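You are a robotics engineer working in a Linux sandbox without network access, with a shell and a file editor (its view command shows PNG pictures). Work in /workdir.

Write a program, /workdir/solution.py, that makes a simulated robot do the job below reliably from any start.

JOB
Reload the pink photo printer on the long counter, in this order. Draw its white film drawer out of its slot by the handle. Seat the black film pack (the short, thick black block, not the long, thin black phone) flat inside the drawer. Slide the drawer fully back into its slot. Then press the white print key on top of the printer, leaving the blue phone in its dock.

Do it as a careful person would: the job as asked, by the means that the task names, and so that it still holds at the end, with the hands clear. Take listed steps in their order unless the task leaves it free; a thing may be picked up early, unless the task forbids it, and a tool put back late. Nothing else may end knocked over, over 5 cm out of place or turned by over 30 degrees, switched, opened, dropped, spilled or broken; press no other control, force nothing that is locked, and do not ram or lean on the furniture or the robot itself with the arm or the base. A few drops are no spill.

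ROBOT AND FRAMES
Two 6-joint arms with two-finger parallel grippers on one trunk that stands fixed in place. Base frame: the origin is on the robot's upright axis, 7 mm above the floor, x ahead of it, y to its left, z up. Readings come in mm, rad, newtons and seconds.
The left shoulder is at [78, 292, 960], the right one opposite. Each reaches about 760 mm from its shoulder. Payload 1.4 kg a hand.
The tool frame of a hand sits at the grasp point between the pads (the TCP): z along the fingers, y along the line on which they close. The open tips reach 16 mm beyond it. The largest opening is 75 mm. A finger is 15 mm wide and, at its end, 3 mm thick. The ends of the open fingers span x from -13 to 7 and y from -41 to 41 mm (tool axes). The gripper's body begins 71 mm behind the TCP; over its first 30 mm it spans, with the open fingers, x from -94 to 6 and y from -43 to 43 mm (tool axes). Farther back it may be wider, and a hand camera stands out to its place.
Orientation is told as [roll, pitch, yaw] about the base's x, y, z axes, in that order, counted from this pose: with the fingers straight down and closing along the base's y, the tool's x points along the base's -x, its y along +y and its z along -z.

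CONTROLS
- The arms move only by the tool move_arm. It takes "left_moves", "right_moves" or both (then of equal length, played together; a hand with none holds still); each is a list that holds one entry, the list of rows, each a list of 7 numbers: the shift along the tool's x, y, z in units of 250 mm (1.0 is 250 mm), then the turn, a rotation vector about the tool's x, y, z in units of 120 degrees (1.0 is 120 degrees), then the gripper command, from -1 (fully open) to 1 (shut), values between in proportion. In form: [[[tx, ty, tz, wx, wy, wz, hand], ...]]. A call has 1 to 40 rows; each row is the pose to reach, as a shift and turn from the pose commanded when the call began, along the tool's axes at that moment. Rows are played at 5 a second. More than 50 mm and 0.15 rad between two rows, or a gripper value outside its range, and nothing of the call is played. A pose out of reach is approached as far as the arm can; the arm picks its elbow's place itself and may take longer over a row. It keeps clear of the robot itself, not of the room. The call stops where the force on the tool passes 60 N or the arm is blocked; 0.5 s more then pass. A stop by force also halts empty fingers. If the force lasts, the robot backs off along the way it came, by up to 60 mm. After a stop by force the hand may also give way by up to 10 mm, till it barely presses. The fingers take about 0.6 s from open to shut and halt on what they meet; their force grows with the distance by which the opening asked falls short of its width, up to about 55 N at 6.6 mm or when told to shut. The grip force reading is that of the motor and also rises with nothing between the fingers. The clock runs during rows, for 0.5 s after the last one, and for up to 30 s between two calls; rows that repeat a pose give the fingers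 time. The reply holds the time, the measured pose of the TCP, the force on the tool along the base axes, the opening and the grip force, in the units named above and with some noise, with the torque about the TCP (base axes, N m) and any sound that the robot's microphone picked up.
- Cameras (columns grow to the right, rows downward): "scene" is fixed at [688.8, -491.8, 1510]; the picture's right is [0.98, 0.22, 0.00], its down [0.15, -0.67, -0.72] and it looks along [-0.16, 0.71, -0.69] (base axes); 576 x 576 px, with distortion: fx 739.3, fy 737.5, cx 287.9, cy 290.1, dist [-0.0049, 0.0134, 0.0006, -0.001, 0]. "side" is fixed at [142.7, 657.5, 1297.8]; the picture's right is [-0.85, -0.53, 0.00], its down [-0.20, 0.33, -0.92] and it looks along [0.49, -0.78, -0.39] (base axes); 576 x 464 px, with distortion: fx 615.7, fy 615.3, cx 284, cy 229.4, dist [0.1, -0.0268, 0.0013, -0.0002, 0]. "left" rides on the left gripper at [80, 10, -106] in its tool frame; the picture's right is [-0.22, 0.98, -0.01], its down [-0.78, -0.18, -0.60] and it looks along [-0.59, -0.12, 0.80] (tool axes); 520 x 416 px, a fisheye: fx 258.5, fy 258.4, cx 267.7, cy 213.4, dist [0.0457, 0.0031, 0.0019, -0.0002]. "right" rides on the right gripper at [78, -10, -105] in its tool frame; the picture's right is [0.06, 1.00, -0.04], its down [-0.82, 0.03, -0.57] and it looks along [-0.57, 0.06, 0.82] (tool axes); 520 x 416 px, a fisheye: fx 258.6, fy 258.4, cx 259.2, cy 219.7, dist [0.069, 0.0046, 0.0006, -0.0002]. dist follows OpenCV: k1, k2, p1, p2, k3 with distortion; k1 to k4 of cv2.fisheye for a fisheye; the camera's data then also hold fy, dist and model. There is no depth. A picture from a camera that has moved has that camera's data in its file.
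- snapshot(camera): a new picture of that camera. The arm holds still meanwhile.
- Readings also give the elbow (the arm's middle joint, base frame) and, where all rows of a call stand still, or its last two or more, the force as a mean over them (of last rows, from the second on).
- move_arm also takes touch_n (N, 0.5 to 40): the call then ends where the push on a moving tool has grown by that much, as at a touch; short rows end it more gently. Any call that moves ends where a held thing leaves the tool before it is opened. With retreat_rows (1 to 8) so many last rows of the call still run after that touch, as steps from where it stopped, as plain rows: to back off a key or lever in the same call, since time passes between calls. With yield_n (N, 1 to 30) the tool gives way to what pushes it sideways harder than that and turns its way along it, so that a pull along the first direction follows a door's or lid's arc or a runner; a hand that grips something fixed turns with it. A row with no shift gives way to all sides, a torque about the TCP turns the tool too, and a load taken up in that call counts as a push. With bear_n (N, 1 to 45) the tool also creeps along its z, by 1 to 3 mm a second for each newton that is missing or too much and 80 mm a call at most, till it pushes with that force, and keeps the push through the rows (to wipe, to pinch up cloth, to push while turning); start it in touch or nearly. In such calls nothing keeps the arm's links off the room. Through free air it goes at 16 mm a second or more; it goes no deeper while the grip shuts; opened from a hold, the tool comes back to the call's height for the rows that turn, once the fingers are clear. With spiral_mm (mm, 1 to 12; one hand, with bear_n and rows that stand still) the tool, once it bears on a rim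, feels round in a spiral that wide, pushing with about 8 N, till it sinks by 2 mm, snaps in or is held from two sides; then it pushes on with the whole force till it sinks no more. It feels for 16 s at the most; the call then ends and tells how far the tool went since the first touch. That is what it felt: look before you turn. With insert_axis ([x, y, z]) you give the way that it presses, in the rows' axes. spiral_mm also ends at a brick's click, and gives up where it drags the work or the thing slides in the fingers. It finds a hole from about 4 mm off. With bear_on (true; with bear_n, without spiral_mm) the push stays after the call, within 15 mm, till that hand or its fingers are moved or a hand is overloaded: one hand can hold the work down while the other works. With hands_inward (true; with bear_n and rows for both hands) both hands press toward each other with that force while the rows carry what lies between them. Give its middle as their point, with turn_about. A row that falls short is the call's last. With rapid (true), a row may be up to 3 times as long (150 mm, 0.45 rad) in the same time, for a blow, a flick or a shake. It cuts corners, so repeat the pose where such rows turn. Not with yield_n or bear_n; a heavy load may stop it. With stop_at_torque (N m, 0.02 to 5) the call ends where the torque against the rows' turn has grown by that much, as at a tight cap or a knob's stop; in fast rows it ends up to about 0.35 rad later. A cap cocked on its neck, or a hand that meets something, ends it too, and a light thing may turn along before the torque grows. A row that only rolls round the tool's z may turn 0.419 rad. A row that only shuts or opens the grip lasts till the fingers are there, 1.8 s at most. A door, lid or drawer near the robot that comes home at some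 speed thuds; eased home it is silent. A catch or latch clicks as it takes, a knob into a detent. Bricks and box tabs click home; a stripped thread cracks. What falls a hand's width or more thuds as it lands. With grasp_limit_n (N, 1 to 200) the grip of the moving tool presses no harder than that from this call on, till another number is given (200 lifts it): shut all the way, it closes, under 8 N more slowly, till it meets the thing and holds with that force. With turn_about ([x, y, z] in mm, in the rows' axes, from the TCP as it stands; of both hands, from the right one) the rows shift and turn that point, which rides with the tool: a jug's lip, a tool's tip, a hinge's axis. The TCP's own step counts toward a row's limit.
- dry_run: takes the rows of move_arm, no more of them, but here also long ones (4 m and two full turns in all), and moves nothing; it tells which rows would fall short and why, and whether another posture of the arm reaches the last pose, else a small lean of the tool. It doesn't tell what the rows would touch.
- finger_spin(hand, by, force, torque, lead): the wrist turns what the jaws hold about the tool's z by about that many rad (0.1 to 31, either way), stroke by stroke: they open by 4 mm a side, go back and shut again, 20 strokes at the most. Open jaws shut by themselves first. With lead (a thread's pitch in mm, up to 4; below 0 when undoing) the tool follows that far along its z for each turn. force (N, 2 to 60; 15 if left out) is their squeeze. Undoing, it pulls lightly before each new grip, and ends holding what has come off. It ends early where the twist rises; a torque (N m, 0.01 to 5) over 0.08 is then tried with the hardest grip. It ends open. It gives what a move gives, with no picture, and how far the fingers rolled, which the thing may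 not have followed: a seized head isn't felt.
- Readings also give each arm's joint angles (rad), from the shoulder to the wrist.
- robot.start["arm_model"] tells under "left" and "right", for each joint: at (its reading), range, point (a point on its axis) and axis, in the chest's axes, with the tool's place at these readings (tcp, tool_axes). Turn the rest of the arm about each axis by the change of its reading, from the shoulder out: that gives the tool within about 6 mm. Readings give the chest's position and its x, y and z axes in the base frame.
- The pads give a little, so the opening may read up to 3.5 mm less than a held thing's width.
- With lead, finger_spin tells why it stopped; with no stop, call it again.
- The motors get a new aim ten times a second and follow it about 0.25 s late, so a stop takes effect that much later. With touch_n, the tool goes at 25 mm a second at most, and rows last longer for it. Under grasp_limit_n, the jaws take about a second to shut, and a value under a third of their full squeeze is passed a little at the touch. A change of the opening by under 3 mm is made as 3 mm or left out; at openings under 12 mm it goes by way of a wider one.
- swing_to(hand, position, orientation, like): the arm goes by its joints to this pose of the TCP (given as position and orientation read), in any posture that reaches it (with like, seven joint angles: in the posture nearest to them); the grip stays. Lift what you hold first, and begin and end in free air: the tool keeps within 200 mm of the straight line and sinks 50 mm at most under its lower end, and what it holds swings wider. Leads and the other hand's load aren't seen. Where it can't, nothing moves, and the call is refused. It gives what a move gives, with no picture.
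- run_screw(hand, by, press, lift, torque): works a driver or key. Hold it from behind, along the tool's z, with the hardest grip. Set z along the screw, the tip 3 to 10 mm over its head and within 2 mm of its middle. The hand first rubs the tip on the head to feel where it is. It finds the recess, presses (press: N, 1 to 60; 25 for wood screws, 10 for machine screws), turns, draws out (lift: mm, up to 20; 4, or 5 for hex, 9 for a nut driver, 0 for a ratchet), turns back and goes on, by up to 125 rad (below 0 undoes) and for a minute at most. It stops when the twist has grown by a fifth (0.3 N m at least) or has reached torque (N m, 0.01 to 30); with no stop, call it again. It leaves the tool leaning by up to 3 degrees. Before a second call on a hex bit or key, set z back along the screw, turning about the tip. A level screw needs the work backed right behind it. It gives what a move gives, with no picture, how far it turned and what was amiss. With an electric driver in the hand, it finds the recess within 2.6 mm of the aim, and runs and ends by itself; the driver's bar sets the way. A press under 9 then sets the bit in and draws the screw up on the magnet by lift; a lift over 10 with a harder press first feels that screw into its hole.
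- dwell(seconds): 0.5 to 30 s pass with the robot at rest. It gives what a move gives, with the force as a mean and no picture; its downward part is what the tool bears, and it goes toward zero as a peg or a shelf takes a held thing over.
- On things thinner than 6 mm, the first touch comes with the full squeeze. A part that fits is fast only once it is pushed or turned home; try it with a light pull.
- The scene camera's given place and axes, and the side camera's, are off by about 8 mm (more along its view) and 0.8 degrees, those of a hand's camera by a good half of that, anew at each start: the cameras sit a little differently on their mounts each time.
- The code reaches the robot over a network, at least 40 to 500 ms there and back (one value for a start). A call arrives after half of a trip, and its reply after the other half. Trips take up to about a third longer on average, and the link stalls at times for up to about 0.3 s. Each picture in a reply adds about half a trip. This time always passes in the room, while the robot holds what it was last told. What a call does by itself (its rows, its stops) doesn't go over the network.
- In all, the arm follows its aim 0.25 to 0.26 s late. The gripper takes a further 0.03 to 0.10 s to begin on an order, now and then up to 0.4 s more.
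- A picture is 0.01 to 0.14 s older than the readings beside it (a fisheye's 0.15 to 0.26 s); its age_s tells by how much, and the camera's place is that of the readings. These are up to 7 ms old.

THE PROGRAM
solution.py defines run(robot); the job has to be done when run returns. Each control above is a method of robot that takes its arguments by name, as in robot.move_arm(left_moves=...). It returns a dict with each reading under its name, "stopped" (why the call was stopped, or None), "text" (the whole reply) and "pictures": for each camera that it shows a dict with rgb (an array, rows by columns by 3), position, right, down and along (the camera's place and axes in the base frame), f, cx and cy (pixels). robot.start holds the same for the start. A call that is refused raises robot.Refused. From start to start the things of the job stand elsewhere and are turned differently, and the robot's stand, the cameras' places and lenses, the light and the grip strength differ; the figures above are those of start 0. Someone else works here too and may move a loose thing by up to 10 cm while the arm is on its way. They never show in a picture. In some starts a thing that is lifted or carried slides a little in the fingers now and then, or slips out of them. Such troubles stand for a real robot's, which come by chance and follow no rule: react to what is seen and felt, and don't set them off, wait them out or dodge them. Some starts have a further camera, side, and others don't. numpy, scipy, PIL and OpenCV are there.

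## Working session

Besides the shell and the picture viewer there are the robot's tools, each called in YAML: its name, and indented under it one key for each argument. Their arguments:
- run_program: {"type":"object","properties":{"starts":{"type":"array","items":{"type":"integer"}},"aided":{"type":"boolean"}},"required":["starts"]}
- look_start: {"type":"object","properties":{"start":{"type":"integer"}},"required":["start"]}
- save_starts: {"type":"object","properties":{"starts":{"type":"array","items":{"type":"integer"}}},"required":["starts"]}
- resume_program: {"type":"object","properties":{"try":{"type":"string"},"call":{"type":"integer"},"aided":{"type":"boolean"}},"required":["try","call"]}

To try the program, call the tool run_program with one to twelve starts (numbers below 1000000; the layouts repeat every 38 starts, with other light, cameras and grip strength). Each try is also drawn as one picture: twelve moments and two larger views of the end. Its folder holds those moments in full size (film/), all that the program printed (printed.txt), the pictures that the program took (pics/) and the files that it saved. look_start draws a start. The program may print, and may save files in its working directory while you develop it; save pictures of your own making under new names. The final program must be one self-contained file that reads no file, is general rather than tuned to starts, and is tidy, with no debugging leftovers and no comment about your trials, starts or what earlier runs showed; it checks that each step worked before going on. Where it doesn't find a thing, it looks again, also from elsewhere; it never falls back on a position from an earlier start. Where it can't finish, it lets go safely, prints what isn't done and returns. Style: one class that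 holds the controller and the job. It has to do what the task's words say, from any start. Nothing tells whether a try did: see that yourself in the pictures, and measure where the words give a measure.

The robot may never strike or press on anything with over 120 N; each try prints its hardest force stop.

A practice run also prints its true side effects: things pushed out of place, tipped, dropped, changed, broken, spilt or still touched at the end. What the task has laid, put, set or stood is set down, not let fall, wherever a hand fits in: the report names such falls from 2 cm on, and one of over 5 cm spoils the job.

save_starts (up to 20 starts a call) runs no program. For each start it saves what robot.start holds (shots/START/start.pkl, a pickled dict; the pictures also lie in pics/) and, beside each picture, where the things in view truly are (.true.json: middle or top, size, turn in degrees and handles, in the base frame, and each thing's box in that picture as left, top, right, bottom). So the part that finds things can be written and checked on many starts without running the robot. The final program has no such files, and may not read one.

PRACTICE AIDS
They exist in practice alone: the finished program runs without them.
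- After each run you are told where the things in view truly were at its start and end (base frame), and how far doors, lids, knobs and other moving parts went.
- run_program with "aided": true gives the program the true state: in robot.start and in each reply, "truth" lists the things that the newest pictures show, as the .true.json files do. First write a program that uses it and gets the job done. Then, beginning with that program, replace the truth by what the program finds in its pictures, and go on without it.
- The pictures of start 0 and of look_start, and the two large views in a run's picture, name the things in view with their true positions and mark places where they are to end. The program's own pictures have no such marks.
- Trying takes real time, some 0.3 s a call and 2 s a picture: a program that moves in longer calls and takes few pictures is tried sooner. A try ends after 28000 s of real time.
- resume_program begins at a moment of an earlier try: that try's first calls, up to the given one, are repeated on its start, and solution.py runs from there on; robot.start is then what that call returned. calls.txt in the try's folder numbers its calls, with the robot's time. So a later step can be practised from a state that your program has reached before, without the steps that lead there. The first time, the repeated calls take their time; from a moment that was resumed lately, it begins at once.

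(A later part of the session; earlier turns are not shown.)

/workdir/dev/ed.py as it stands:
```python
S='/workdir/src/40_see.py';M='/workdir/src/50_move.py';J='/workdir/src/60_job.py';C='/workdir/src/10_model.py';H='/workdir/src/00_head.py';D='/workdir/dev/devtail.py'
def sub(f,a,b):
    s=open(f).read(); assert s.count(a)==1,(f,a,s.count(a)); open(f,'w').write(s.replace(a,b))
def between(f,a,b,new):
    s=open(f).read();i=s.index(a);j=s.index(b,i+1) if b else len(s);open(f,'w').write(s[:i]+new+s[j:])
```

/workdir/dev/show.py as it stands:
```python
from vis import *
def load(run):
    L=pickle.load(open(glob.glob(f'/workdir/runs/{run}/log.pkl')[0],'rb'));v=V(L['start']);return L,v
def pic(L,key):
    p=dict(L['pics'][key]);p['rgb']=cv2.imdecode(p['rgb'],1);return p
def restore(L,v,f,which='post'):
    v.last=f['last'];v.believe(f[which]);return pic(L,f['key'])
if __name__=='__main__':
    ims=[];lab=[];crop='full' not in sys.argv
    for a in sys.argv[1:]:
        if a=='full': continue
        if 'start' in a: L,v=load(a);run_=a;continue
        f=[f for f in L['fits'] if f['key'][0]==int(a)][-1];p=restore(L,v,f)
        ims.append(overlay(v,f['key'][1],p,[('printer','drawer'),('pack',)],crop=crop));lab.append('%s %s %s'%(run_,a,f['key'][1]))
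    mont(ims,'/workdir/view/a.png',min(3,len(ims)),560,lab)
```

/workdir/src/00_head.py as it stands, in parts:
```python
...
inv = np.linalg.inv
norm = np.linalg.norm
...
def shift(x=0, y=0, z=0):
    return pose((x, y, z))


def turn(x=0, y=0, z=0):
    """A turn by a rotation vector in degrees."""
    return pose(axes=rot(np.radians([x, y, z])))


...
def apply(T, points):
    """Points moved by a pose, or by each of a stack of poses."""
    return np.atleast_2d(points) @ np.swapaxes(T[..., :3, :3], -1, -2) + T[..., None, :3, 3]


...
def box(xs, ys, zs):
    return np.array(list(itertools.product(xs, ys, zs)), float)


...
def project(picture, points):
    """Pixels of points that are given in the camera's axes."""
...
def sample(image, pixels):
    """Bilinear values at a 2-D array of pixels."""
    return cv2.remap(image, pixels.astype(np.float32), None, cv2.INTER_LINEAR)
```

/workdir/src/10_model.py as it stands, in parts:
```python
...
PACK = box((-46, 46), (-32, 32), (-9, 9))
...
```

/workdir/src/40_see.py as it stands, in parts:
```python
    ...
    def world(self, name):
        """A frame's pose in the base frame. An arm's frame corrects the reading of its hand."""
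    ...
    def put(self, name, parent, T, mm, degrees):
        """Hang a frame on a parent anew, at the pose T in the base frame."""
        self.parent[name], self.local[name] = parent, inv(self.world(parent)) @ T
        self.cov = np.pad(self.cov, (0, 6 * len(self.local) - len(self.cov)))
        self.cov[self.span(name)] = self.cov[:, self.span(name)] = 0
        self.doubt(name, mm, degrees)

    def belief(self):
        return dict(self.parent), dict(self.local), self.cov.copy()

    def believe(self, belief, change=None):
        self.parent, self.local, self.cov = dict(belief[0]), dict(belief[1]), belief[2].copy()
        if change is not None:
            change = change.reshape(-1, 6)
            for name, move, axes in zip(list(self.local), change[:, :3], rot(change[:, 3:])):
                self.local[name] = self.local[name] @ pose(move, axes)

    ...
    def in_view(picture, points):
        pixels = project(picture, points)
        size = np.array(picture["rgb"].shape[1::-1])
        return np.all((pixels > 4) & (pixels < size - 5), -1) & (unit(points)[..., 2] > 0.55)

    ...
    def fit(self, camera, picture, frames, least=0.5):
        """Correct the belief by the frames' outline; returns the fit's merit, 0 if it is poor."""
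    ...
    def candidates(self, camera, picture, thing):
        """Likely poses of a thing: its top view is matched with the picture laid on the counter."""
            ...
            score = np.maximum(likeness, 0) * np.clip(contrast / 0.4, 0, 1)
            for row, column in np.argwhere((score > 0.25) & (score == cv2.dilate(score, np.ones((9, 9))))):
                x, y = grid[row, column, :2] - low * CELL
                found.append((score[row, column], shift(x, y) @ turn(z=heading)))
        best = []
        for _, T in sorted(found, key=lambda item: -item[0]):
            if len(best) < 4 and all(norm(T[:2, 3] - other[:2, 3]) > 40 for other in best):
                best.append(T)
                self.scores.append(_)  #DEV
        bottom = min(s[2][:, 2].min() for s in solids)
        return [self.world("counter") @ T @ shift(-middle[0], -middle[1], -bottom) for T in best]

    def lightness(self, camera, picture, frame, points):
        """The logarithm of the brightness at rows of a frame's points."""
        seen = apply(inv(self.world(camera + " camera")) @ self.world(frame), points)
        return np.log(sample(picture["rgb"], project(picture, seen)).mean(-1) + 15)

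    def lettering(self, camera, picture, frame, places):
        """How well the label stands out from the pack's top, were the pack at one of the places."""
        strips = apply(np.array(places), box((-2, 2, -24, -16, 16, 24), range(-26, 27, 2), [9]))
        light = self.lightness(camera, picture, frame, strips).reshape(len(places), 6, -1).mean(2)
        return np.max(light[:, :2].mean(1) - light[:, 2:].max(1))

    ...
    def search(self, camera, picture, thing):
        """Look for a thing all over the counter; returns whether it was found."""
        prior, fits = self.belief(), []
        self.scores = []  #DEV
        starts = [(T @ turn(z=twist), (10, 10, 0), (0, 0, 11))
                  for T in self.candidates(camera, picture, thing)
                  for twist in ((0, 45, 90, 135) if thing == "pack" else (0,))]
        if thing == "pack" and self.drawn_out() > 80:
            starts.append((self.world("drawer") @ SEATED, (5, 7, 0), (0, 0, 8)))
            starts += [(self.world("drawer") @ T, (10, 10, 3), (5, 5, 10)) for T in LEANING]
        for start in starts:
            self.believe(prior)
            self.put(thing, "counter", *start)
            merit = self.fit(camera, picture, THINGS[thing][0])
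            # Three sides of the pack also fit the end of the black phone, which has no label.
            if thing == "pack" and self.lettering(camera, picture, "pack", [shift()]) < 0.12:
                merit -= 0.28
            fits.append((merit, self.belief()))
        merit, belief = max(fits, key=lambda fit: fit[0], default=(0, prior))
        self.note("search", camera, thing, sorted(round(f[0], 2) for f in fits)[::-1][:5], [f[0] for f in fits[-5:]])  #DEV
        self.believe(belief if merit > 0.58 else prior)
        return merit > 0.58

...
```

run_program:
  starts: [13,8,14,15]

```text
start 13: the program ran to its end; ended at 280 s after 177 calls; force stops 0; side effects: none; picture: runs/026_start13/film.png
truly, at the start (base frame, mm): film drawer middle [767.0, 88.0, 817.0], slid to 0.0 (shut 0.0, open 110.0); film pack middle [590.0, -108.0, 808.0], turned -109.0 degrees; photo printer print key middle [747.0, 40.0, 863.0], slid to -0.0 (shut 0.0, open 3.0)
truly, at the end (base frame, mm): film drawer middle [773.0, 90.0, 817.0], slid to 0.1 (shut 0.0, open 110.0); film pack middle [781.0, 90.0, 821.0], turned -88.0 degrees; photo printer print key middle [752.0, 43.0, 863.0], slid to -0.0 (shut 0.0, open 3.0); trip form middle [541.0, 489.0, 800.0], its own corners [[601.0, 602.0, 800.0], [455.0, 583.0, 800.0], [482.0, 375.0, 800.0], [628.0, 394.0, 800.0]], 100% lying open; card pouch middle [593.0, -471.0, 800.0], turned 95.0 degrees; mobile phone middle [612.0, -349.0, 804.0], turned 95.0 degrees; card pouch middle [605.0, -600.0, 800.0], turned 95.0 degrees
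truly, parts that move: film drawer slides from 0 (shut) to 110 (open) mm: 0 at the start, 0 to 107.9 on the way, 0.1 at the end; photo printer print key slides from 0 (shut) to 3 (open) mm: -0 at the start, -0 to 3 on the way, -0 at the end; printer bed slides from -50 (shut) to 65 (open) mm: 0 at the start, 0 to 0 on the way, 0 at the end; second counter top drawer slides from 0 (shut) to 448 (open) mm: 0 at the start, 0 to 0 on the way, 0 at the end; printer gantry slides from 0 (shut) to 66 (open) mm: 0.1 at the start, 0.1 to 0.1 on the way, 0.1 at the end; print head slides from -65 (shut) to 80 (open) mm: 0 at the start, 0 to 0 on the way, 0 at the end
Done: find the printer and the pack
Done: draw out the drawer
Done: seat the film pack
Done: shut the drawer
Done: press the print key
calls 177 pics 82 cpu 16 P [722.1 83.3 795.8 0.88] out 0.37 K drawer [56.1 -0.00 22.0] [0.00 0.00 -0.00]

start 8: the program ran to its end; ended at 257 s after 186 calls; force stops 0; side effects: none; picture: runs/026_start8/film.png
truly, at the start (base frame, mm): film drawer middle [784.0, 101.0, 823.0], slid to 0.0 (shut 0.0, open 110.0); film pack middle [543.0, -156.0, 815.0], turned 76.0 degrees; photo printer print key middle [764.0, 54.0, 869.0], slid to -0.0 (shut 0.0, open 3.0); mobile phone middle [615.0, -335.0, 810.0], turned 96.0 degrees; card pouch middle [603.0, -455.0, 806.0], turned 95.0 degrees; card pouch middle [614.0, -584.0, 806.0], turned 95.0 degrees
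truly, at the end (base frame, mm): film drawer middle [787.0, 110.0, 823.0], slid to 0.1 (shut 0.0, open 110.0); film pack middle [789.0, 110.0, 828.0], turned 90.0 degrees; film drawer top [791.0, 110.0, 819.0], turned -90.0 degrees; photo printer print key middle [764.0, 64.0, 869.0], slid to -0.0 (shut 0.0, open 3.0); card pouch middle [603.0, -455.0, 806.0], turned 95.0 degrees; mobile phone middle [615.0, -335.0, 810.0], turned 96.0 degrees; card pouch middle [614.0, -584.0, 806.0], turned 95.0 degrees
truly, parts that move: film drawer slides from 0 (shut) to 110 (open) mm: 0 at the start, 0 to 108.5 on the way, 0.1 at the end; photo printer print key slides from 0 (shut) to 3 (open) mm: -0 at the start, -0 to 2.7 on the way, -0 at the end; printer bed slides from -50 (shut) to 65 (open) mm: 0 at the start, 0 to 0 on the way, 0 at the end; second counter top drawer slides from 0 (shut) to 448 (open) mm: 0 at the start, 0 to 0 on the way, 0 at the end; printer gantry slides from 0 (shut) to 66 (open) mm: 0.1 at the start, 0.1 to 0.1 on the way, 0.1 at the end; print head slides from -65 (shut) to 80 (open) mm: 0 at the start, 0 to 0 on the way, 0 at the end
Done: find the printer and the pack
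Done: draw out the drawer
Done: seat the film pack
Done: shut the drawer
Done: press the print key
calls 186 pics 88 cpu 19 P [743.5 107.0 804.3 0.46] out 0.37 K drawer [56.2 0.00 22.0] [0.00 -0.00 0.00]

start 14: the program ran to its end; ended at 200 s after 136 calls; force stops 0; side effects: none; picture: runs/026_start14/film.png
truly, at the start (base frame, mm): film drawer middle [797.0, 59.0, 808.0], slid to 0.0 (shut 0.0, open 110.0); film pack middle [552.0, -99.0, 800.0], turned -93.0 degrees; photo printer print key middle [772.0, 14.0, 854.0], slid to -0.0 (shut 0.0, open 3.0)
truly, at the end (base frame, mm): film drawer middle [797.0, 59.0, 808.0], slid to 1.3 (shut 0.0, open 110.0); film pack middle [798.0, 60.0, 813.0], turned -91.0 degrees; photo printer print key middle [774.0, 13.0, 854.0], slid to -0.0 (shut 0.0, open 3.0); mobile phone middle [593.0, -348.0, 795.0], turned 86.0 degrees; card pouch middle [579.0, -504.0, 791.0], turned 74.0 degrees; trip form middle [617.0, 482.0, 791.0], its own corners [[689.0, 589.0, 791.0], [542.0, 586.0, 791.0], [545.0, 376.0, 791.0], [693.0, 379.0, 791.0]], 100% lying open; card pouch middle [537.0, -660.0, 791.0], turned 81.0 degrees
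truly, parts that move: film drawer slides from 0 (shut) to 110 (open) mm: 0 at the start, 0 to 108.6 on the way, 1.3 at the end; photo printer print key slides from 0 (shut) to 3 (open) mm: -0 at the start, -0 to 3 on the way, -0 at the end; printer bed slides from -50 (shut) to 65 (open) mm: 0 at the start, 0 to 0 on the way, 0 at the end; second counter top drawer slides from 0 (shut) to 448 (open) mm: 38 at the start, 38 to 38 on the way, 38 at the end
Done: find the printer and the pack
Done: draw out the drawer
Done: seat the film pack
Done: shut the drawer
Done: press the print key
calls 136 pics 54 cpu 10 P [748.3 54.7 794.6 -2.5] out 1.4 K drawer [56.5 0.00 22.0] [-0.00 -0.00 -0.00]

start 15: the program ran to its end; ended at 169 s after 135 calls; force stops 0; side effects: none; picture: runs/026_start15/film.png
truly, at the start (base frame, mm): film drawer middle [759.0, 156.0, 812.0], slid to 0.0 (shut 0.0, open 110.0); film pack middle [546.0, 28.0, 804.0], turned -129.0 degrees; photo printer print key middle [740.0, 108.0, 858.0], slid to -0.0 (shut 0.0, open 3.0); trip form middle [525.0, 552.0, 795.0], its own corners [[582.0, 667.0, 795.0], [436.0, 645.0, 795.0], [467.0, 437.0, 795.0], [614.0, 459.0, 795.0]], 100% lying open
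truly, at the end (base frame, mm): film drawer middle [759.0, 156.0, 812.0], slid to 0.2 (shut 0.0, open 110.0); film pack middle [762.0, 156.0, 817.0], turned -84.0 degrees; film drawer top [763.0, 157.0, 808.0], turned -84.0 degrees; photo printer print key middle [741.0, 108.0, 858.0], slid to -0.0 (shut 0.0, open 3.0); trip form middle [525.0, 552.0, 795.0], its own corners [[582.0, 667.0, 795.0], [436.0, 645.0, 795.0], [467.0, 437.0, 795.0], [614.0, 459.0, 795.0]], 100% lying open; mobile phone middle [618.0, -291.0, 800.0], turned 39.0 degrees; card pouch middle [636.0, -407.0, 795.0], turned 48.0 degrees; card pouch middle [649.0, -502.0, 796.0], turned 133.0 degrees
truly, parts that move: film drawer slides from 0 (shut) to 110 (open) mm: 0 at the start, 0 to 110 on the way, 0.2 at the end; photo printer print key slides from 0 (shut) to 3 (open) mm: -0 at the start, -0 to 3 on the way, -0 at the end; printer bed slides from -50 (shut) to 65 (open) mm: 0 at the start, 0 to 0 on the way, 0 at the end; second counter top drawer slides from 0 (shut) to 448 (open) mm: 75.7 at the start, 75.7 to 75.7 on the way, 75.7 at the end; print head slides from -65 (shut) to 80 (open) mm: 0 at the start, 0 to 0 on the way, 0 at the end
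Done: find the printer and the pack
Done: draw out the drawer
Done: seat the film pack
Done: shut the drawer
Done: press the print key
calls 135 pics 54 cpu 11 P [706.1 153.6 801.5 5.9] out -0.28 K drawer [57.1 -0.00 22.0] [-0.00 -0.00 -0.00]
```

```bash
cd /workdir && for s in 13 8; do grep -E "haul|key |steady|!!" runs/026_start$s/notes.txt | cut -c1-70 | awk '{printf "%s | ", $0} NR%3==0{print ""}'; echo; done; grep -A30 "SEATED" runs/026_start14/notes.txt | tail -14 | cut -c1-150;  awk '$1>=108 && $1<=126' runs/026_start14/notes.txt | cut -c1-150
```

```text
20 31s haul -12.0 1.5 lag 8.9 slid -0.59 out 0.48 | 25 37s steady [-4.5 [12 -57.3 61.7]] 60 | 25 37s steady [-4.5 [12 -57.3 61.7]] 60 | 
25 37s steady [-4.5 [12 -57.3 61.7]] 60 | 44 78s haul -11.0 5.9 lag 5.3 slid -1.5 out 3.9 | 47 80s haul -11.0 8.6 lag 0.24 slid -1.3 out 13.9 | 
50 83s haul -11.0 8.7 lag 1.9 slid -1.4 out 22.9 | 53 86s haul -11.0 9.6 lag 0.17 slid -1.4 out 33.2 | 56 88s haul -11.0 9.7 lag 0.17 slid -1.5 out 44.3 | 
59 91s haul -11.0 9.8 lag 0.98 slid -1.5 out 54.0 | 62 94s haul -11.0 10.3 lag 0.28 slid -1.5 out 64.3 | 65 96s haul -11.0 10.4 lag -0.84 slid -1.5 out 75.3 | 
68 99s haul -11.0 10.0 lag -0.02 slid -1.4 out 87.1 | 71 102s haul -11.0 10.0 lag 0.38 slid -1.4 out 98.4 | 74 105s haul -11.0 10.2 lag -0.23 slid -1.5 out 109.0 | 
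80 116s steady [-4.3 [12 -57.3 61.7]] 56 | 112 170s steady [-4.3 [12 -57.3 61.7]] 56 | 129 208s haul 11.0 10.2 lag -1.5 slid 0.93 out 100.5 | 
132 211s haul 11.0 9.5 lag 0.96 slid 1.2 out 91.8 | 135 214s haul 11.0 9.9 lag -0.24 slid 1.6 out 81.0 | 138 216s haul 11.0 9.8 lag 0.07 slid 1.9 out 70.2 | 
141 219s haul 11.0 9.9 lag 0.59 slid 2.0 out 60.2 | 144 222s haul 11.0 10.1 lag -0.74 slid 2.3 out 48.7 | 147 225s haul 11.0 9.8 lag 0.80 slid 2.4 out 38.5 | 
150 227s haul 11.0 10.2 lag -0.24 slid 2.8 out 27.8 | 153 230s haul 11.0 10.1 lag 0.89 slid 3.1 out 17.6 | 156 233s haul 11.0 10.5 lag -0.12 slid 3.5 out 6.7 | 
157 233s !! move_arm None [heard: thud] | 159 236s haul 9.2 10.4 lag 1.1 slid 5.5 out 0.43 | 172 265s !! move_arm None [heard: click] | 
172 266s key 1 [0.37 -0.65 0.27] heard: click | 173 268s key 2.5 [-0.11 -0.46 -2.0] heard: click | 174 269s key 4.5 [-0.30 -0.56 -2.4] heard: click | 

20 28s haul -12.0 1.5 lag 6.9 slid -2.9 out 3.4 | 25 33s steady [-4.0 [12 -57.3 61.7]] 56 | 25 33s steady [-4.0 [12 -57.3 61.7]] 56 | 
25 33s steady [-4.0 [12 -57.3 61.7]] 56 | 34 60s steady [-3.6 [9.5 -59.8 61.7]] 56 | 44 72s haul -11.0 4.9 lag 2.3 slid -0.13 out 13.2 | 
47 74s haul -11.0 6.1 lag -0.22 slid -0.11 out 25.3 | 50 76s haul -11.0 6.0 lag 0.89 slid -0.10 out 35.1 | 53 78s haul -11.0 6.4 lag 0.49 slid -0.07 out 45.5 | 
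56 80s haul -11.0 6.7 lag 0.50 slid -0.05 out 55.5 | 59 82s haul -11.0 6.9 lag -0.00 slid 0.08 out 66.4 | 62 84s haul -11.0 6.9 lag 0.19 slid 0.14 out 77.0 | 
65 86s haul -11.0 7.0 lag 0.10 slid 0.15 out 87.7 | 68 88s haul -11.0 7.1 lag -0.31 slid 0.13 out 99.3 | 71 90s haul -11.0 6.9 lag 5.9 slid -0.77 out 103.3 | 
74 92s haul -9.2 9.9 lag 4.6 slid -1.8 out 105.9 | 77 94s haul -6.6 12.1 lag 4.2 slid -2.3 out 107.0 | 80 96s haul -5.5 13.0 lag 3.6 slid -2.4 out 107.6 | 
86 106s steady [-3.5 [9.5 -59.8 61.7]] 56 | 91 121s steady [-3.6 [9.5 -59.8 61.7]] 56 | 119 154s steady [-3.7 [9.5 -59.8 61.7]] 56 | 
136 191s haul 11.0 13.0 lag -4.6 slid 0.38 out 97.2 | 139 193s haul 11.0 10.7 lag -0.30 slid 0.45 out 85.9 | 142 195s haul 11.0 10.5 lag -0.30 slid 0.50 out 74.4 | 
145 197s haul 11.0 10.4 lag -0.50 slid 0.52 out 63.8 | 148 199s haul 11.0 10.1 lag -0.30 slid 0.58 out 52.7 | 151 201s haul 11.0 10.0 lag 0.30 slid 0.60 out 42.4 | 
154 203s haul 11.0 10.1 lag -0.11 slid 0.68 out 31.0 | 157 205s haul 11.0 10.1 lag 0.38 slid 0.70 out 18.9 | 160 207s haul 11.0 10.3 lag -0.22 slid 0.78 out 5.9 | 
161 207s !! move_arm None [heard: thud] | 163 209s haul 8.4 10.2 lag 2.4 slid 2.4 out 0.33 | 179 240s key 1 [0.28 -0.78 0.38]  | 
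180 241s key 2.5 [0.68 -0.11 -0.88]  | 181 242s key 4.5 [-0.63 -0.39 -2.2]  | 182 242s !! move_arm None [heard: click] | 
182 244s key 7 [-0.99 0.83 -4.6] heard: click | 183 245s key 10 [-2.4 0.63 -7.5] heard: click | 
83 121s   fit left printer OK 0.76 335 P [747.1 54.0 794.2 -2.7] out 70.9 arm [-3.6 -7.2 9.9]
83 121s haul 25.0 1.9 lag -0.83 slid -0.02 out 70.9
84 125s     glide left [675.2 58.9 822.5] err [0.53 -0.33 0.50] 0.18 q 1.2 w 6.1
85 125s   fit scene printer OK 0.89 311 P [747.0 54.0 794.2 -2.7] out 44.9
86 125s   fit left printer OK 0.74 339 P [747.0 53.9 794.2 -2.7] out 45.0 arm [-3.3 -6.9 9.4]
86 125s haul 25.0 1.5 lag -0.54 slid 0.03 out 45.0
87 129s     glide left [701.0 57.7 822.5] err [-1.3 0.08 -0.30] 0.11 q 0.96 w 6.1
88 129s   fit scene printer OK 0.89 298 P [747.1 53.9 794.2 -2.7] out 21.4
89 129s   fit left printer OK 0.73 346 P [747.1 53.9 794.2 -2.7] out 21.4 arm [-3.3 -6.8 9.8]
89 129s haul 25.0 1.2 lag 1.3 slid 0.09 out 21.4
90 129s !! move_arm None [heard: thud]
90 132s     glide left [723.5 56.8 822.6] err [-1.9 0.81 1.2] 0.17 q 0.68 w 6.1
91 132s   fit scene printer OK 0.90 280 P [747.5 54.3 794.4 -2.9] out 0.72
92 132s   fit left printer OK 0.81 386 P [747.5 54.4 794.4 -2.8] out 0.31 arm [-3.8 -6.8 8.8]
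108 154s   fit scene printer OK 0.87 279 P [747.5 54.2 794.5 -2.8] out 2.1
109 156s     glide left [724.2 57.2 822.3] err [-0.41 2.8 0.10] 0.65 q 0.71 w 6.2
110 156s   fit scene printer OK 0.91 289 P [748.2 54.1 794.6 -2.8] out 0.52
111 156s   fit left printer OK 0.79 358 P [748.2 54.1 794.6 -2.8] out 0.21 arm [-4.1 -4.9 10.4]
111 156s haul 4.6 1.8 lag 0.55 slid 0.68 out 0.21
112 159s     grip left 0 w 6.1 moved [-1.1 -1.7 -0.20]
113 161s     grip left 20 w 20.1 moved [0.80 0.20 -0.20]
114 163s     glide left [699.4 74.9 842.9] err [0.51 1.4 -2.8] 0.36 q 1.0 w 20.1
115 163s   fit left printer OK 0.82 348 P [748.0 54.1 794.6 -2.9] out 1.3 arm [-3.2 -5.5 10.0]
115 163s touch 2.4
115 163s travel left [744.2 25.9 905.3] [-21 -6 -2]
117 166s   fit left printer OK 0.80 387 P [748.2 53.9 794.6 -2.8] out 1.4 arm [-5.0 -2.2 11.8]
118 169s     glide left [765.3 13.4 878.2] err [-1.0 0.31 -1.5] 0.22 q 0.53 w 0.00
119 169s   fit left printer OK 0.67 395 P [747.9 54.4 794.6 -2.5] out 1.3 arm [-2.6 -4.2 7.0]
123 175s     trim 4 err [0.40 1.9 -5.7] 3.0
124 175s   fit left printer OK 0.68 417 P [748.0 54.6 794.6 -2.6] out 1.4 arm [-3.4 -6.1 5.3]
125 176s     glide left [765.2 14.2 878.2] err [-0.95 0.01 -6.2] 0.48 q 0.61 w 0.00
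```

```bash
cd /workdir/dev && awk '$1>=25 && $1<=87' ../runs/026_start8/notes.txt | grep -v "fit left printer" | awk '$1<44 || $1>64' | cut -c1-130; python3 show.py 026_start8 67 79 80 full
```

```text
25 33s   fit scene printer OK 0.89 369 P [737.8 100.0 805.7 2.9] out 3.4
25 33s   fit scene pack OK 0.95 42 K counter [-197.6 -245.5 9.0] [-0.00 0.00 -17.0]
25 33s steady [-4.0 [12 -57.3 61.7]] 56
25 33s ready 2.9 0.87 False
25 33s steady [-4.0 [12 -57.3 61.7]] 56
25 33s steady [-4.0 [12 -57.3 61.7]] 56
25 33s travel left [340.0 410.0 1010.0] [0]
26 41s travel right [716.8 11.1 894.8] [-8 -8 0]
28 49s   fit right printer OK 0.79 313 P [737.8 100.2 805.8 2.9] out 3.5 arm [3.0 -2.3 6.4]
29 51s     glide right [733.5 26.4 862.9] err [0.58 -0.21 1.0] 0.16 q 0.58 w 56.0
30 51s   fit right printer OK 0.75 314 P [737.8 100.1 805.7 2.9] out 3.6 arm [2.5 -1.6 4.3]
30 51s steer [1.2 0.21]
31 53s     glide right [733.5 26.2 850.9] err [-0.74 0.09 -2.0] 0.15 q 0.60 w 56.0
31 53s travel left [682.8 147.4 882.3] [9]
34 60s search scene pack [0.33 0.32 0.29 0.27 -0.28] [0.29 -0.28 -0.28 -0.28 -0.28]
34 60s   found False P [737.8 100.1 805.7 2.9] out 3.6 K counter [-197.6 -245.5 9.0] [-0.00 0.00 -17.0]
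34 60s search left pack [0.67 0.40 0.31 0.28 0.27] [-0.28 0.24 -0.28 -0.28 -0.28]
34 60s   found True P [736.9 99.6 805.7 2.8] out 3.6 K counter [5.7 -415.1 9.0] [-0.00 0.00 1.3]
34 60s steady [-3.6 [9.5 -59.8 61.7]] 56
36 64s     glide left [697.8 127.9 843.7] err [-0.08 0.16 0.01] 0.30 q 1.1 w 24.1
37 64s steer [1.1 0.51]
38 65s     glide left [709.3 112.7 833.1] err [-0.72 1.0 1.6] 0.55 q 0.96 w 24.1
38 65s at handle [-0.39 0.66 -1.8]
39 67s     grip left 0 w 6.2 moved [-0.30 -0.30 -1.2]
40 70s     glide right [733.5 26.2 848.9] err [-0.48 -3.5 -8.1] 0.77 q 0.60 w 56.6
41 70s   fit scene printer OK 0.88 364 P [740.1 100.4 805.8 2.6] out 3.7
42 72s     glide left [699.7 113.5 833.2] err [2.4 -1.4 -1.00] 0.66 q 1.1 w 6.2
43 72s   fit scene printer OK 0.89 351 P [740.1 100.3 805.9 2.6] out 12.4
65 86s haul -11.0 7.0 lag 0.10 slid 0.15 out 87.7
66 88s     glide left [616.7 108.5 832.1] err [-0.31 -0.00 -0.50] 0.00 q 1.7 w 6.2
67 88s   fit scene printer OK 0.88 382 P [739.9 101.0 805.8 2.5] out 99.0
68 88s haul -11.0 7.1 lag -0.31 slid 0.13 out 99.3
69 90s     glide left [605.5 107.8 832.1] err [5.8 1.9 0.10] 1.1 q 1.7 w 6.2
70 90s   fit scene printer OK 0.89 382 P [739.0 102.7 805.7 2.8] out 103.0
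71 90s haul -11.0 6.9 lag 5.9 slid -0.77 out 103.3
72 92s     glide left [602.1 108.3 832.0] err [4.5 1.2 -0.60] 1.1 q 1.8 w 6.2
73 92s   fit scene printer OK 0.89 384 P [737.8 104.5 805.7 2.8] out 105.6
74 92s haul -9.2 9.9 lag 4.6 slid -1.8 out 105.9
75 94s     glide left [600.9 109.3 832.0] err [4.1 0.82 -1.3] 0.93 q 1.8 w 6.2
76 94s   fit scene printer OK 0.89 387 P [737.3 105.3 805.7 2.9] out 106.8
77 94s haul -6.6 12.1 lag 4.2 slid -2.3 out 107.0
78 96s     glide left [600.1 110.4 832.0] err [3.6 0.57 -1.3] 0.33 q 1.8 w 6.2
79 96s   fit scene printer OK 0.89 387 P [737.3 105.5 805.8 2.8] out 107.4
80 96s haul -5.5 13.0 lag 3.6 slid -2.4 out 107.6
81 99s     grip left 0 w 6.2 moved [4.2 2.2 3.1]
82 101s     glide right [733.5 26.2 848.9] err [-1.5 4.8 -0.48] 1.6 q 0.63 w 56.3
83 103s     glide right [733.5 26.2 880.9] err [0.70 0.05 1.6] 0.43 q 0.57 w 56.0
84 104s     grip left 20 w 20.2 moved [-1.6 -0.80 -0.30]
85 106s     glide left [586.3 136.6 849.2] err [-1.1 1.1 -0.51] 0.06 q 2.0 w 20.2
86 106s   fit left pack OK 0.88 18 K counter [-199.7 -248.3 9.0] [-0.00 0.00 -27.0]
86 106s steady [-3.5 [9.5 -59.8 61.7]] 56
86 106s ready 0.90 0.87 False
86 106s load left [-15.0 0.00 9.1] 50.0 0
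86 106s travel right [340.0 -410.0 1010.0] [-11 -4 -4 -6 -3 -3]
```

View /workdir/view/a.png

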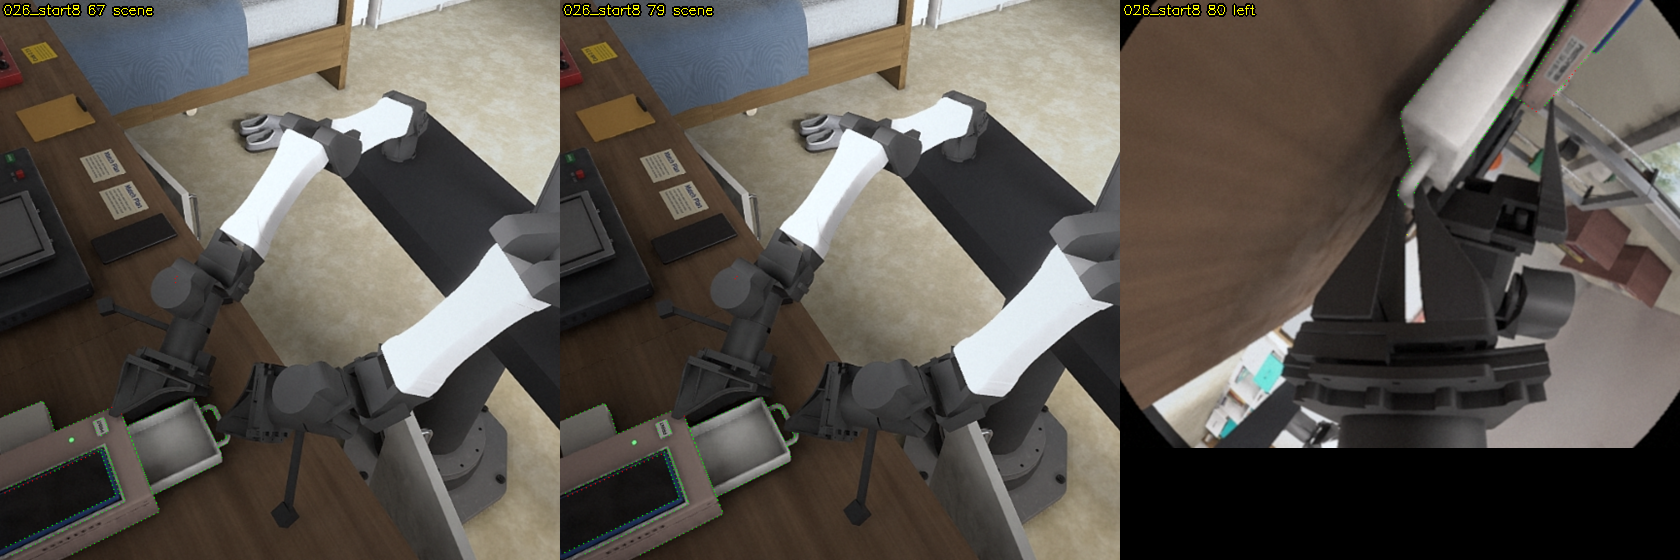

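```bash
cd /workdir/dev && cat > tlamp.py <<'E'
from show import *
for run in sys.argv[1:]:
    L,v=load(run);out=[];seen=set()
    for f in L['fits']:
        n,c=f['key']
        if f['frames'][0]=='printer' and f['merit'] and f['key'] not in seen:
            seen.add(f['key']);p=restore(L,v,f);pts=apply(inv(v.world(c+' camera'))@v.world('printer'),box(range(50,76),range(-55,-36),[62]))
            if not v.in_view(p,pts).all(): continue
            s=sample(p['rgb'],project(p,pts)[None])[0].astype(int);g=(s[:,1]-s[:,0]).max()
            if c=='scene' or g>25: out.append('%d%s:%s'%(v.last['time_s'],c[0],'ON' if g>25 else '-'))
    print(run,' '.join(out))
E
python3 tlamp.py 026_start8 026_start15 026_start14 014_start8; grep -h "search .* pack" ../runs/0{09,10,14,26}*/notes.txt | awk '{print $4,$6,$7}' | tr -d '[]' | sort | awk '{printf "%s %s/%s; ",$1,$2,$3}'
```

```text
026_start8 0s:ON 0s:ON 7r:ON 16l:ON 19l:ON 21l:ON 25s:ON 27s:ON 27l:ON 33l:ON 33s:ON 49r:ON 51r:ON 69s:ON 71s:ON 73s:ON 75s:ON 77s:ON 79s:ON 81s:ON 83s:ON 86s:ON 88s:ON 90s:ON 92s:ON 94s:ON 95s:ON 154l:ON 167r:ON 169r:ON 178l:ON 188s:ON 190s:ON 192s:ON 195s:ON 197s:ON 199s:ON 201s:ON 203s:ON 205s:ON 207s:ON 209s:ON 232l:ON 234l:ON 237l:ON
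026_start15 0s:ON 5r:ON 7l:ON 16l:ON 21l:ON 25s:ON 27s:ON 27l:ON 30s:ON 30l:ON 33s:ON 33l:ON 37s:ON 37l:ON 40s:ON 40l:ON 42s:ON 42l:ON 47l:ON 71l:ON 78l:ON 79l:ON 89l:ON 98l:ON 105l:ON 110l:ON 114l:ON 118l:ON 121s:ON 123s:ON 123l:ON 127s:ON 127l:ON 130s:ON 130l:ON 133s:ON 133l:ON 136s:ON 136l:ON 138s:ON 138l:ON 144l:ON 146l:ON 149l:ON 152l:ON
026_start14 0s:- 0s:ON 18l:ON 30s:- 32s:- 36s:- 39s:- 43s:- 47s:- 54l:ON 100l:ON 105l:ON 115s:- 117s:- 117l:ON 121s:- 121l:ON 125s:- 125l:ON 128s:- 128l:ON 132s:- 138l:ON 140l:ON 153s:- 155s:- 166l:ON 168l:ON 174l:ON 179l:ON
014_start8 0s:ON 0s:ON 16l:ON 18l:ON 21l:ON 22l:ON 26s:ON 28s:ON 28l:ON 31l:ON 46r:ON 48r:ON 69s:ON 70s:ON 73s:ON 76s:ON 79s:ON 83s:ON 104s:ON 117r:ON 120r:ON 177l:ON 190r:ON 192r:ON 204l:ON 213s:ON 215s:ON 218s:ON 221s:ON 224s:ON 227s:ON 245l:ON 247l:ON 252l:ON
left 0.50/0.22; left 0.67/0.40; left 0.69/0.68; left 0.75/0.45; left 0.85/0.23; left 0.87/0.79; right 0.61/0.48; right 0.64/0.48; right 0.65/0.54; right 0.67/0.48; right 0.68/0.61; right 0.72/0.71; right 0.74/0.51; right 0.76/0.51; right 0.78/0.62; right 0.80/0.71; scene 0.33/0.32; scene 0.36/0.23; scene 0.59/0.40; scene 0.81/0.78; scene 0.82/0.76; scene 0.83/0.80; scene 0.85/0.79; scene 0.86/0.80; scene 0.86/0.80; scene 0.86/0.80; scene 0.89/0.84; scene 0.89/0.84; scene 0.89/0.84; scene 0.89/0.85; scene 0.90/0.83; scene 0.90/0.85; scene 0.91/0.86; scene 0.92/0.87; scene 0.93/0.88; scene 0.94/0.87; scene 0.94/0.87; scene 0.94/0.88; scene 0.94/0.88; side 0.82/0.81; 
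```

```bash
cd /workdir/dev && cat > tfalse.py <<'E'
from show import *
from multiprocessing import Pool
def feats(v,c,p):
    prior=v.belief();out=[]
    for T in v.candidates(c,p,'pack'):
        for tw in (0,45,90,135):
            v.believe(prior);v.put('pack','counter',T@turn(z=tw),(10,10,0),(0,0,11));v.insearch=True
            m=v.fit(c,p,('pack',))
            if m:
                d=v.dev[0];K=inv(v.world('printer'))@v.world('pack')
                top=v.lightness(c,p,'pack',box((-38,-30,-22,22,30,38),range(-24,25,8),[9])[None])[0]
                ring=v.lightness(c,p,'pack',np.r_[box((-75,75),range(-60,61,15),[-9]),box(range(-60,61,15),(-60,60),[-9])][None])[0]
                vis=v.in_view(p,apply(inv(v.world(c+' camera'))@v.world('pack'),PACK)).sum()
                out.append(dict(m=m,let=v.lettering(c,p,'pack',[shift()]),n=len(d['w']),K=K[:3,3],W=v.world('pack')[:3,3],dark=np.median(ring)-np.median(top),spread=np.percentile(top,90)-np.percentile(top,10),vis=vis,dist=norm((inv(v.world(c+' camera'))@v.world('pack'))[:3,3])))
    v.believe(prior);return out
def one(run):
    L,v=load(run);rng=np.random.default_rng(0);res=[]
    pos=[f for f in L['fits'] if f['frames'][0]=='pack' and f['merit']>.7 and f['post'][0]['pack']=='counter']
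    neg=[f for f in L['fits'] if f['frames'][0]=='printer' and f['merit'] and f['post'][0]['pack']=='drawer']
    for kind,fs,k in (('pos',pos,9),('neg',neg,6)):
        for i in rng.permutation(len(fs))[:k]:
            f=fs[i];p=restore(L,v,f);W=v.world('pack')[:3,3]
            res.append((run,f['key'],kind,W,feats(v,f['key'][1],p)))
    return res
if __name__=='__main__':
    runs=[r.split('/')[-2] for r in sorted(glob.glob('../runs/*/log.pkl')) if r.split('/')[-2][:3] in ('009','010','026') and 'start5' not in r]
    R=sum(Pool(2).map(one,runs,1),[]);pickle.dump(R,open('false.pkl','wb'))
E
time python3 tfalse.py; cat > tf2.py <<'E'
import pickle,numpy as np
R=pickle.load(open('false.pkl','rb'));T=[];F=[];miss=[]
for run,key,kind,W,fs in R:
    t=[f for f in fs if np.linalg.norm((f['W']-W)[:2])<8];o=[f for f in fs if np.linalg.norm((f['W']-W)[:2])>60]
    sc=lambda f:f['m']-.28*(f['let']<.12)
    if kind=='pos':
        if t: T.append((run,key,max(t,key=sc)))
        else: miss.append((run[4:],key))
    if o and sc(max(o,key=sc))>.55: F.append((run,key,max(o,key=sc)))
print(len(R),len(T),'missed',len(miss))
def pr(r): f=r[2];print(r[0],r[1],'m%.2f let%.2f n%d dark%.2f spr%.2f vis%d d%.0f'%(f['m'],f['let'],f['n'],f['dark'],f['spread'],f['vis'],f['dist']),f['K'][:2].round())
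for k in ('m','let','n','dark','spread','vis','dist'): print(k,np.percentile([t[2][k] for t in T],[0,3,10,50,90,97,100]).round(2))
for r in sorted(F,key=lambda r:-r[2]['m'])[:24]: pr(r)
print(len(F))
E
python3 tf2.py
```

```text
multiprocessing.pool.RemoteTraceback: 
"""
Traceback (most recent call last):
  File "/workdir/dev/tfalse.py", line 23, in one
    res.append((run,f['key'],kind,W,feats(v,f['key'][1],p)))
                                    ~~~~~^^^^^^^^^^^^^^^^^
  File "/workdir/dev/tfalse.py", line 5, in feats
    for T in v.candidates(c,p,'pack'):
             ~~~~~~~~~~~~^^^^^^^^^^^^
  File "<string>", line 500, in candidates
AttributeError: 'Dev' object has no attribute 'scores'
"""

The above exception was the direct cause of the following exception:

Traceback (most recent call last):
  File "/workdir/dev/tfalse.py", line 27, in <module>
    R=sum(Pool(2).map(one,runs,1),[]);pickle.dump(R,open('false.pkl','wb'))
          ~~~~~~~~~~~^^^^^^^^^^^^
AttributeError: 'Dev' object has no attribute 'scores'

real	0m2.092s
user	0m3.276s
sys	0m0.299s
Traceback (most recent call last):
  File "/workdir/dev/tf2.py", line 2, in <module>
    R=pickle.load(open('false.pkl','rb'));T=[];F=[];miss=[]
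                  ~~~~^^^^^^^^^^^^^^^^^^
FileNotFoundError: [Errno 2] No such file or directory: 'false.pkl'
```

```bash
cd /workdir/dev && python3 - <<'E'
from ed import *
sub(S,"                self.scores.append(_)  #DEV\n","");sub(S,"        self.scores = []  #DEV\n","")
E
time python3 tfalse.py; python3 tf2.py
```

```text
244 118 missed 24
m [0.59 0.77 0.84 0.92 0.96 0.97 0.98]
let [-0.23  0.27  0.41  0.64  0.82  0.94  0.98]
n [ 17.    23.02  35.7   76.   101.   105.49 111.  ]
dark [0.05 0.09 0.25 0.64 0.86 0.95 1.  ]
spread [0.03 0.04 0.05 0.12 0.29 0.38 1.48]
vis [4.   7.02 8.   8.   8.   8.   8.  ]
dist [ 132.58  139.19  150.69  201.32  868.31  991.84 1323.04]
010_start13 (2, 'right') m0.90 let-0.01 n26 dark0.21 spr1.51 vis4 d395 [-112. -430.]
026_start14 (2, 'right') m0.90 let-0.06 n29 dark0.32 spr0.32 vis6 d388 [-120. -414.]
010_start12 (7, 'right') m0.85 let-0.09 n18 dark0.64 spr0.66 vis8 d678 [ 71. 513.]
010_start12 (60, 'right') m0.72 let0.18 n12 dark0.06 spr1.81 vis4 d618 [ 54. 516.]
009_start3 (7, 'right') m0.70 let0.44 n44 dark0.10 spr1.40 vis4 d196 [-296. -229.]
010_start7 (58, 'right') m0.63 let0.16 n15 dark0.29 spr0.87 vis8 d707 [105. 475.]
6
real	1m19.855s
user	2m33.802s
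sys	0m3.006s
```

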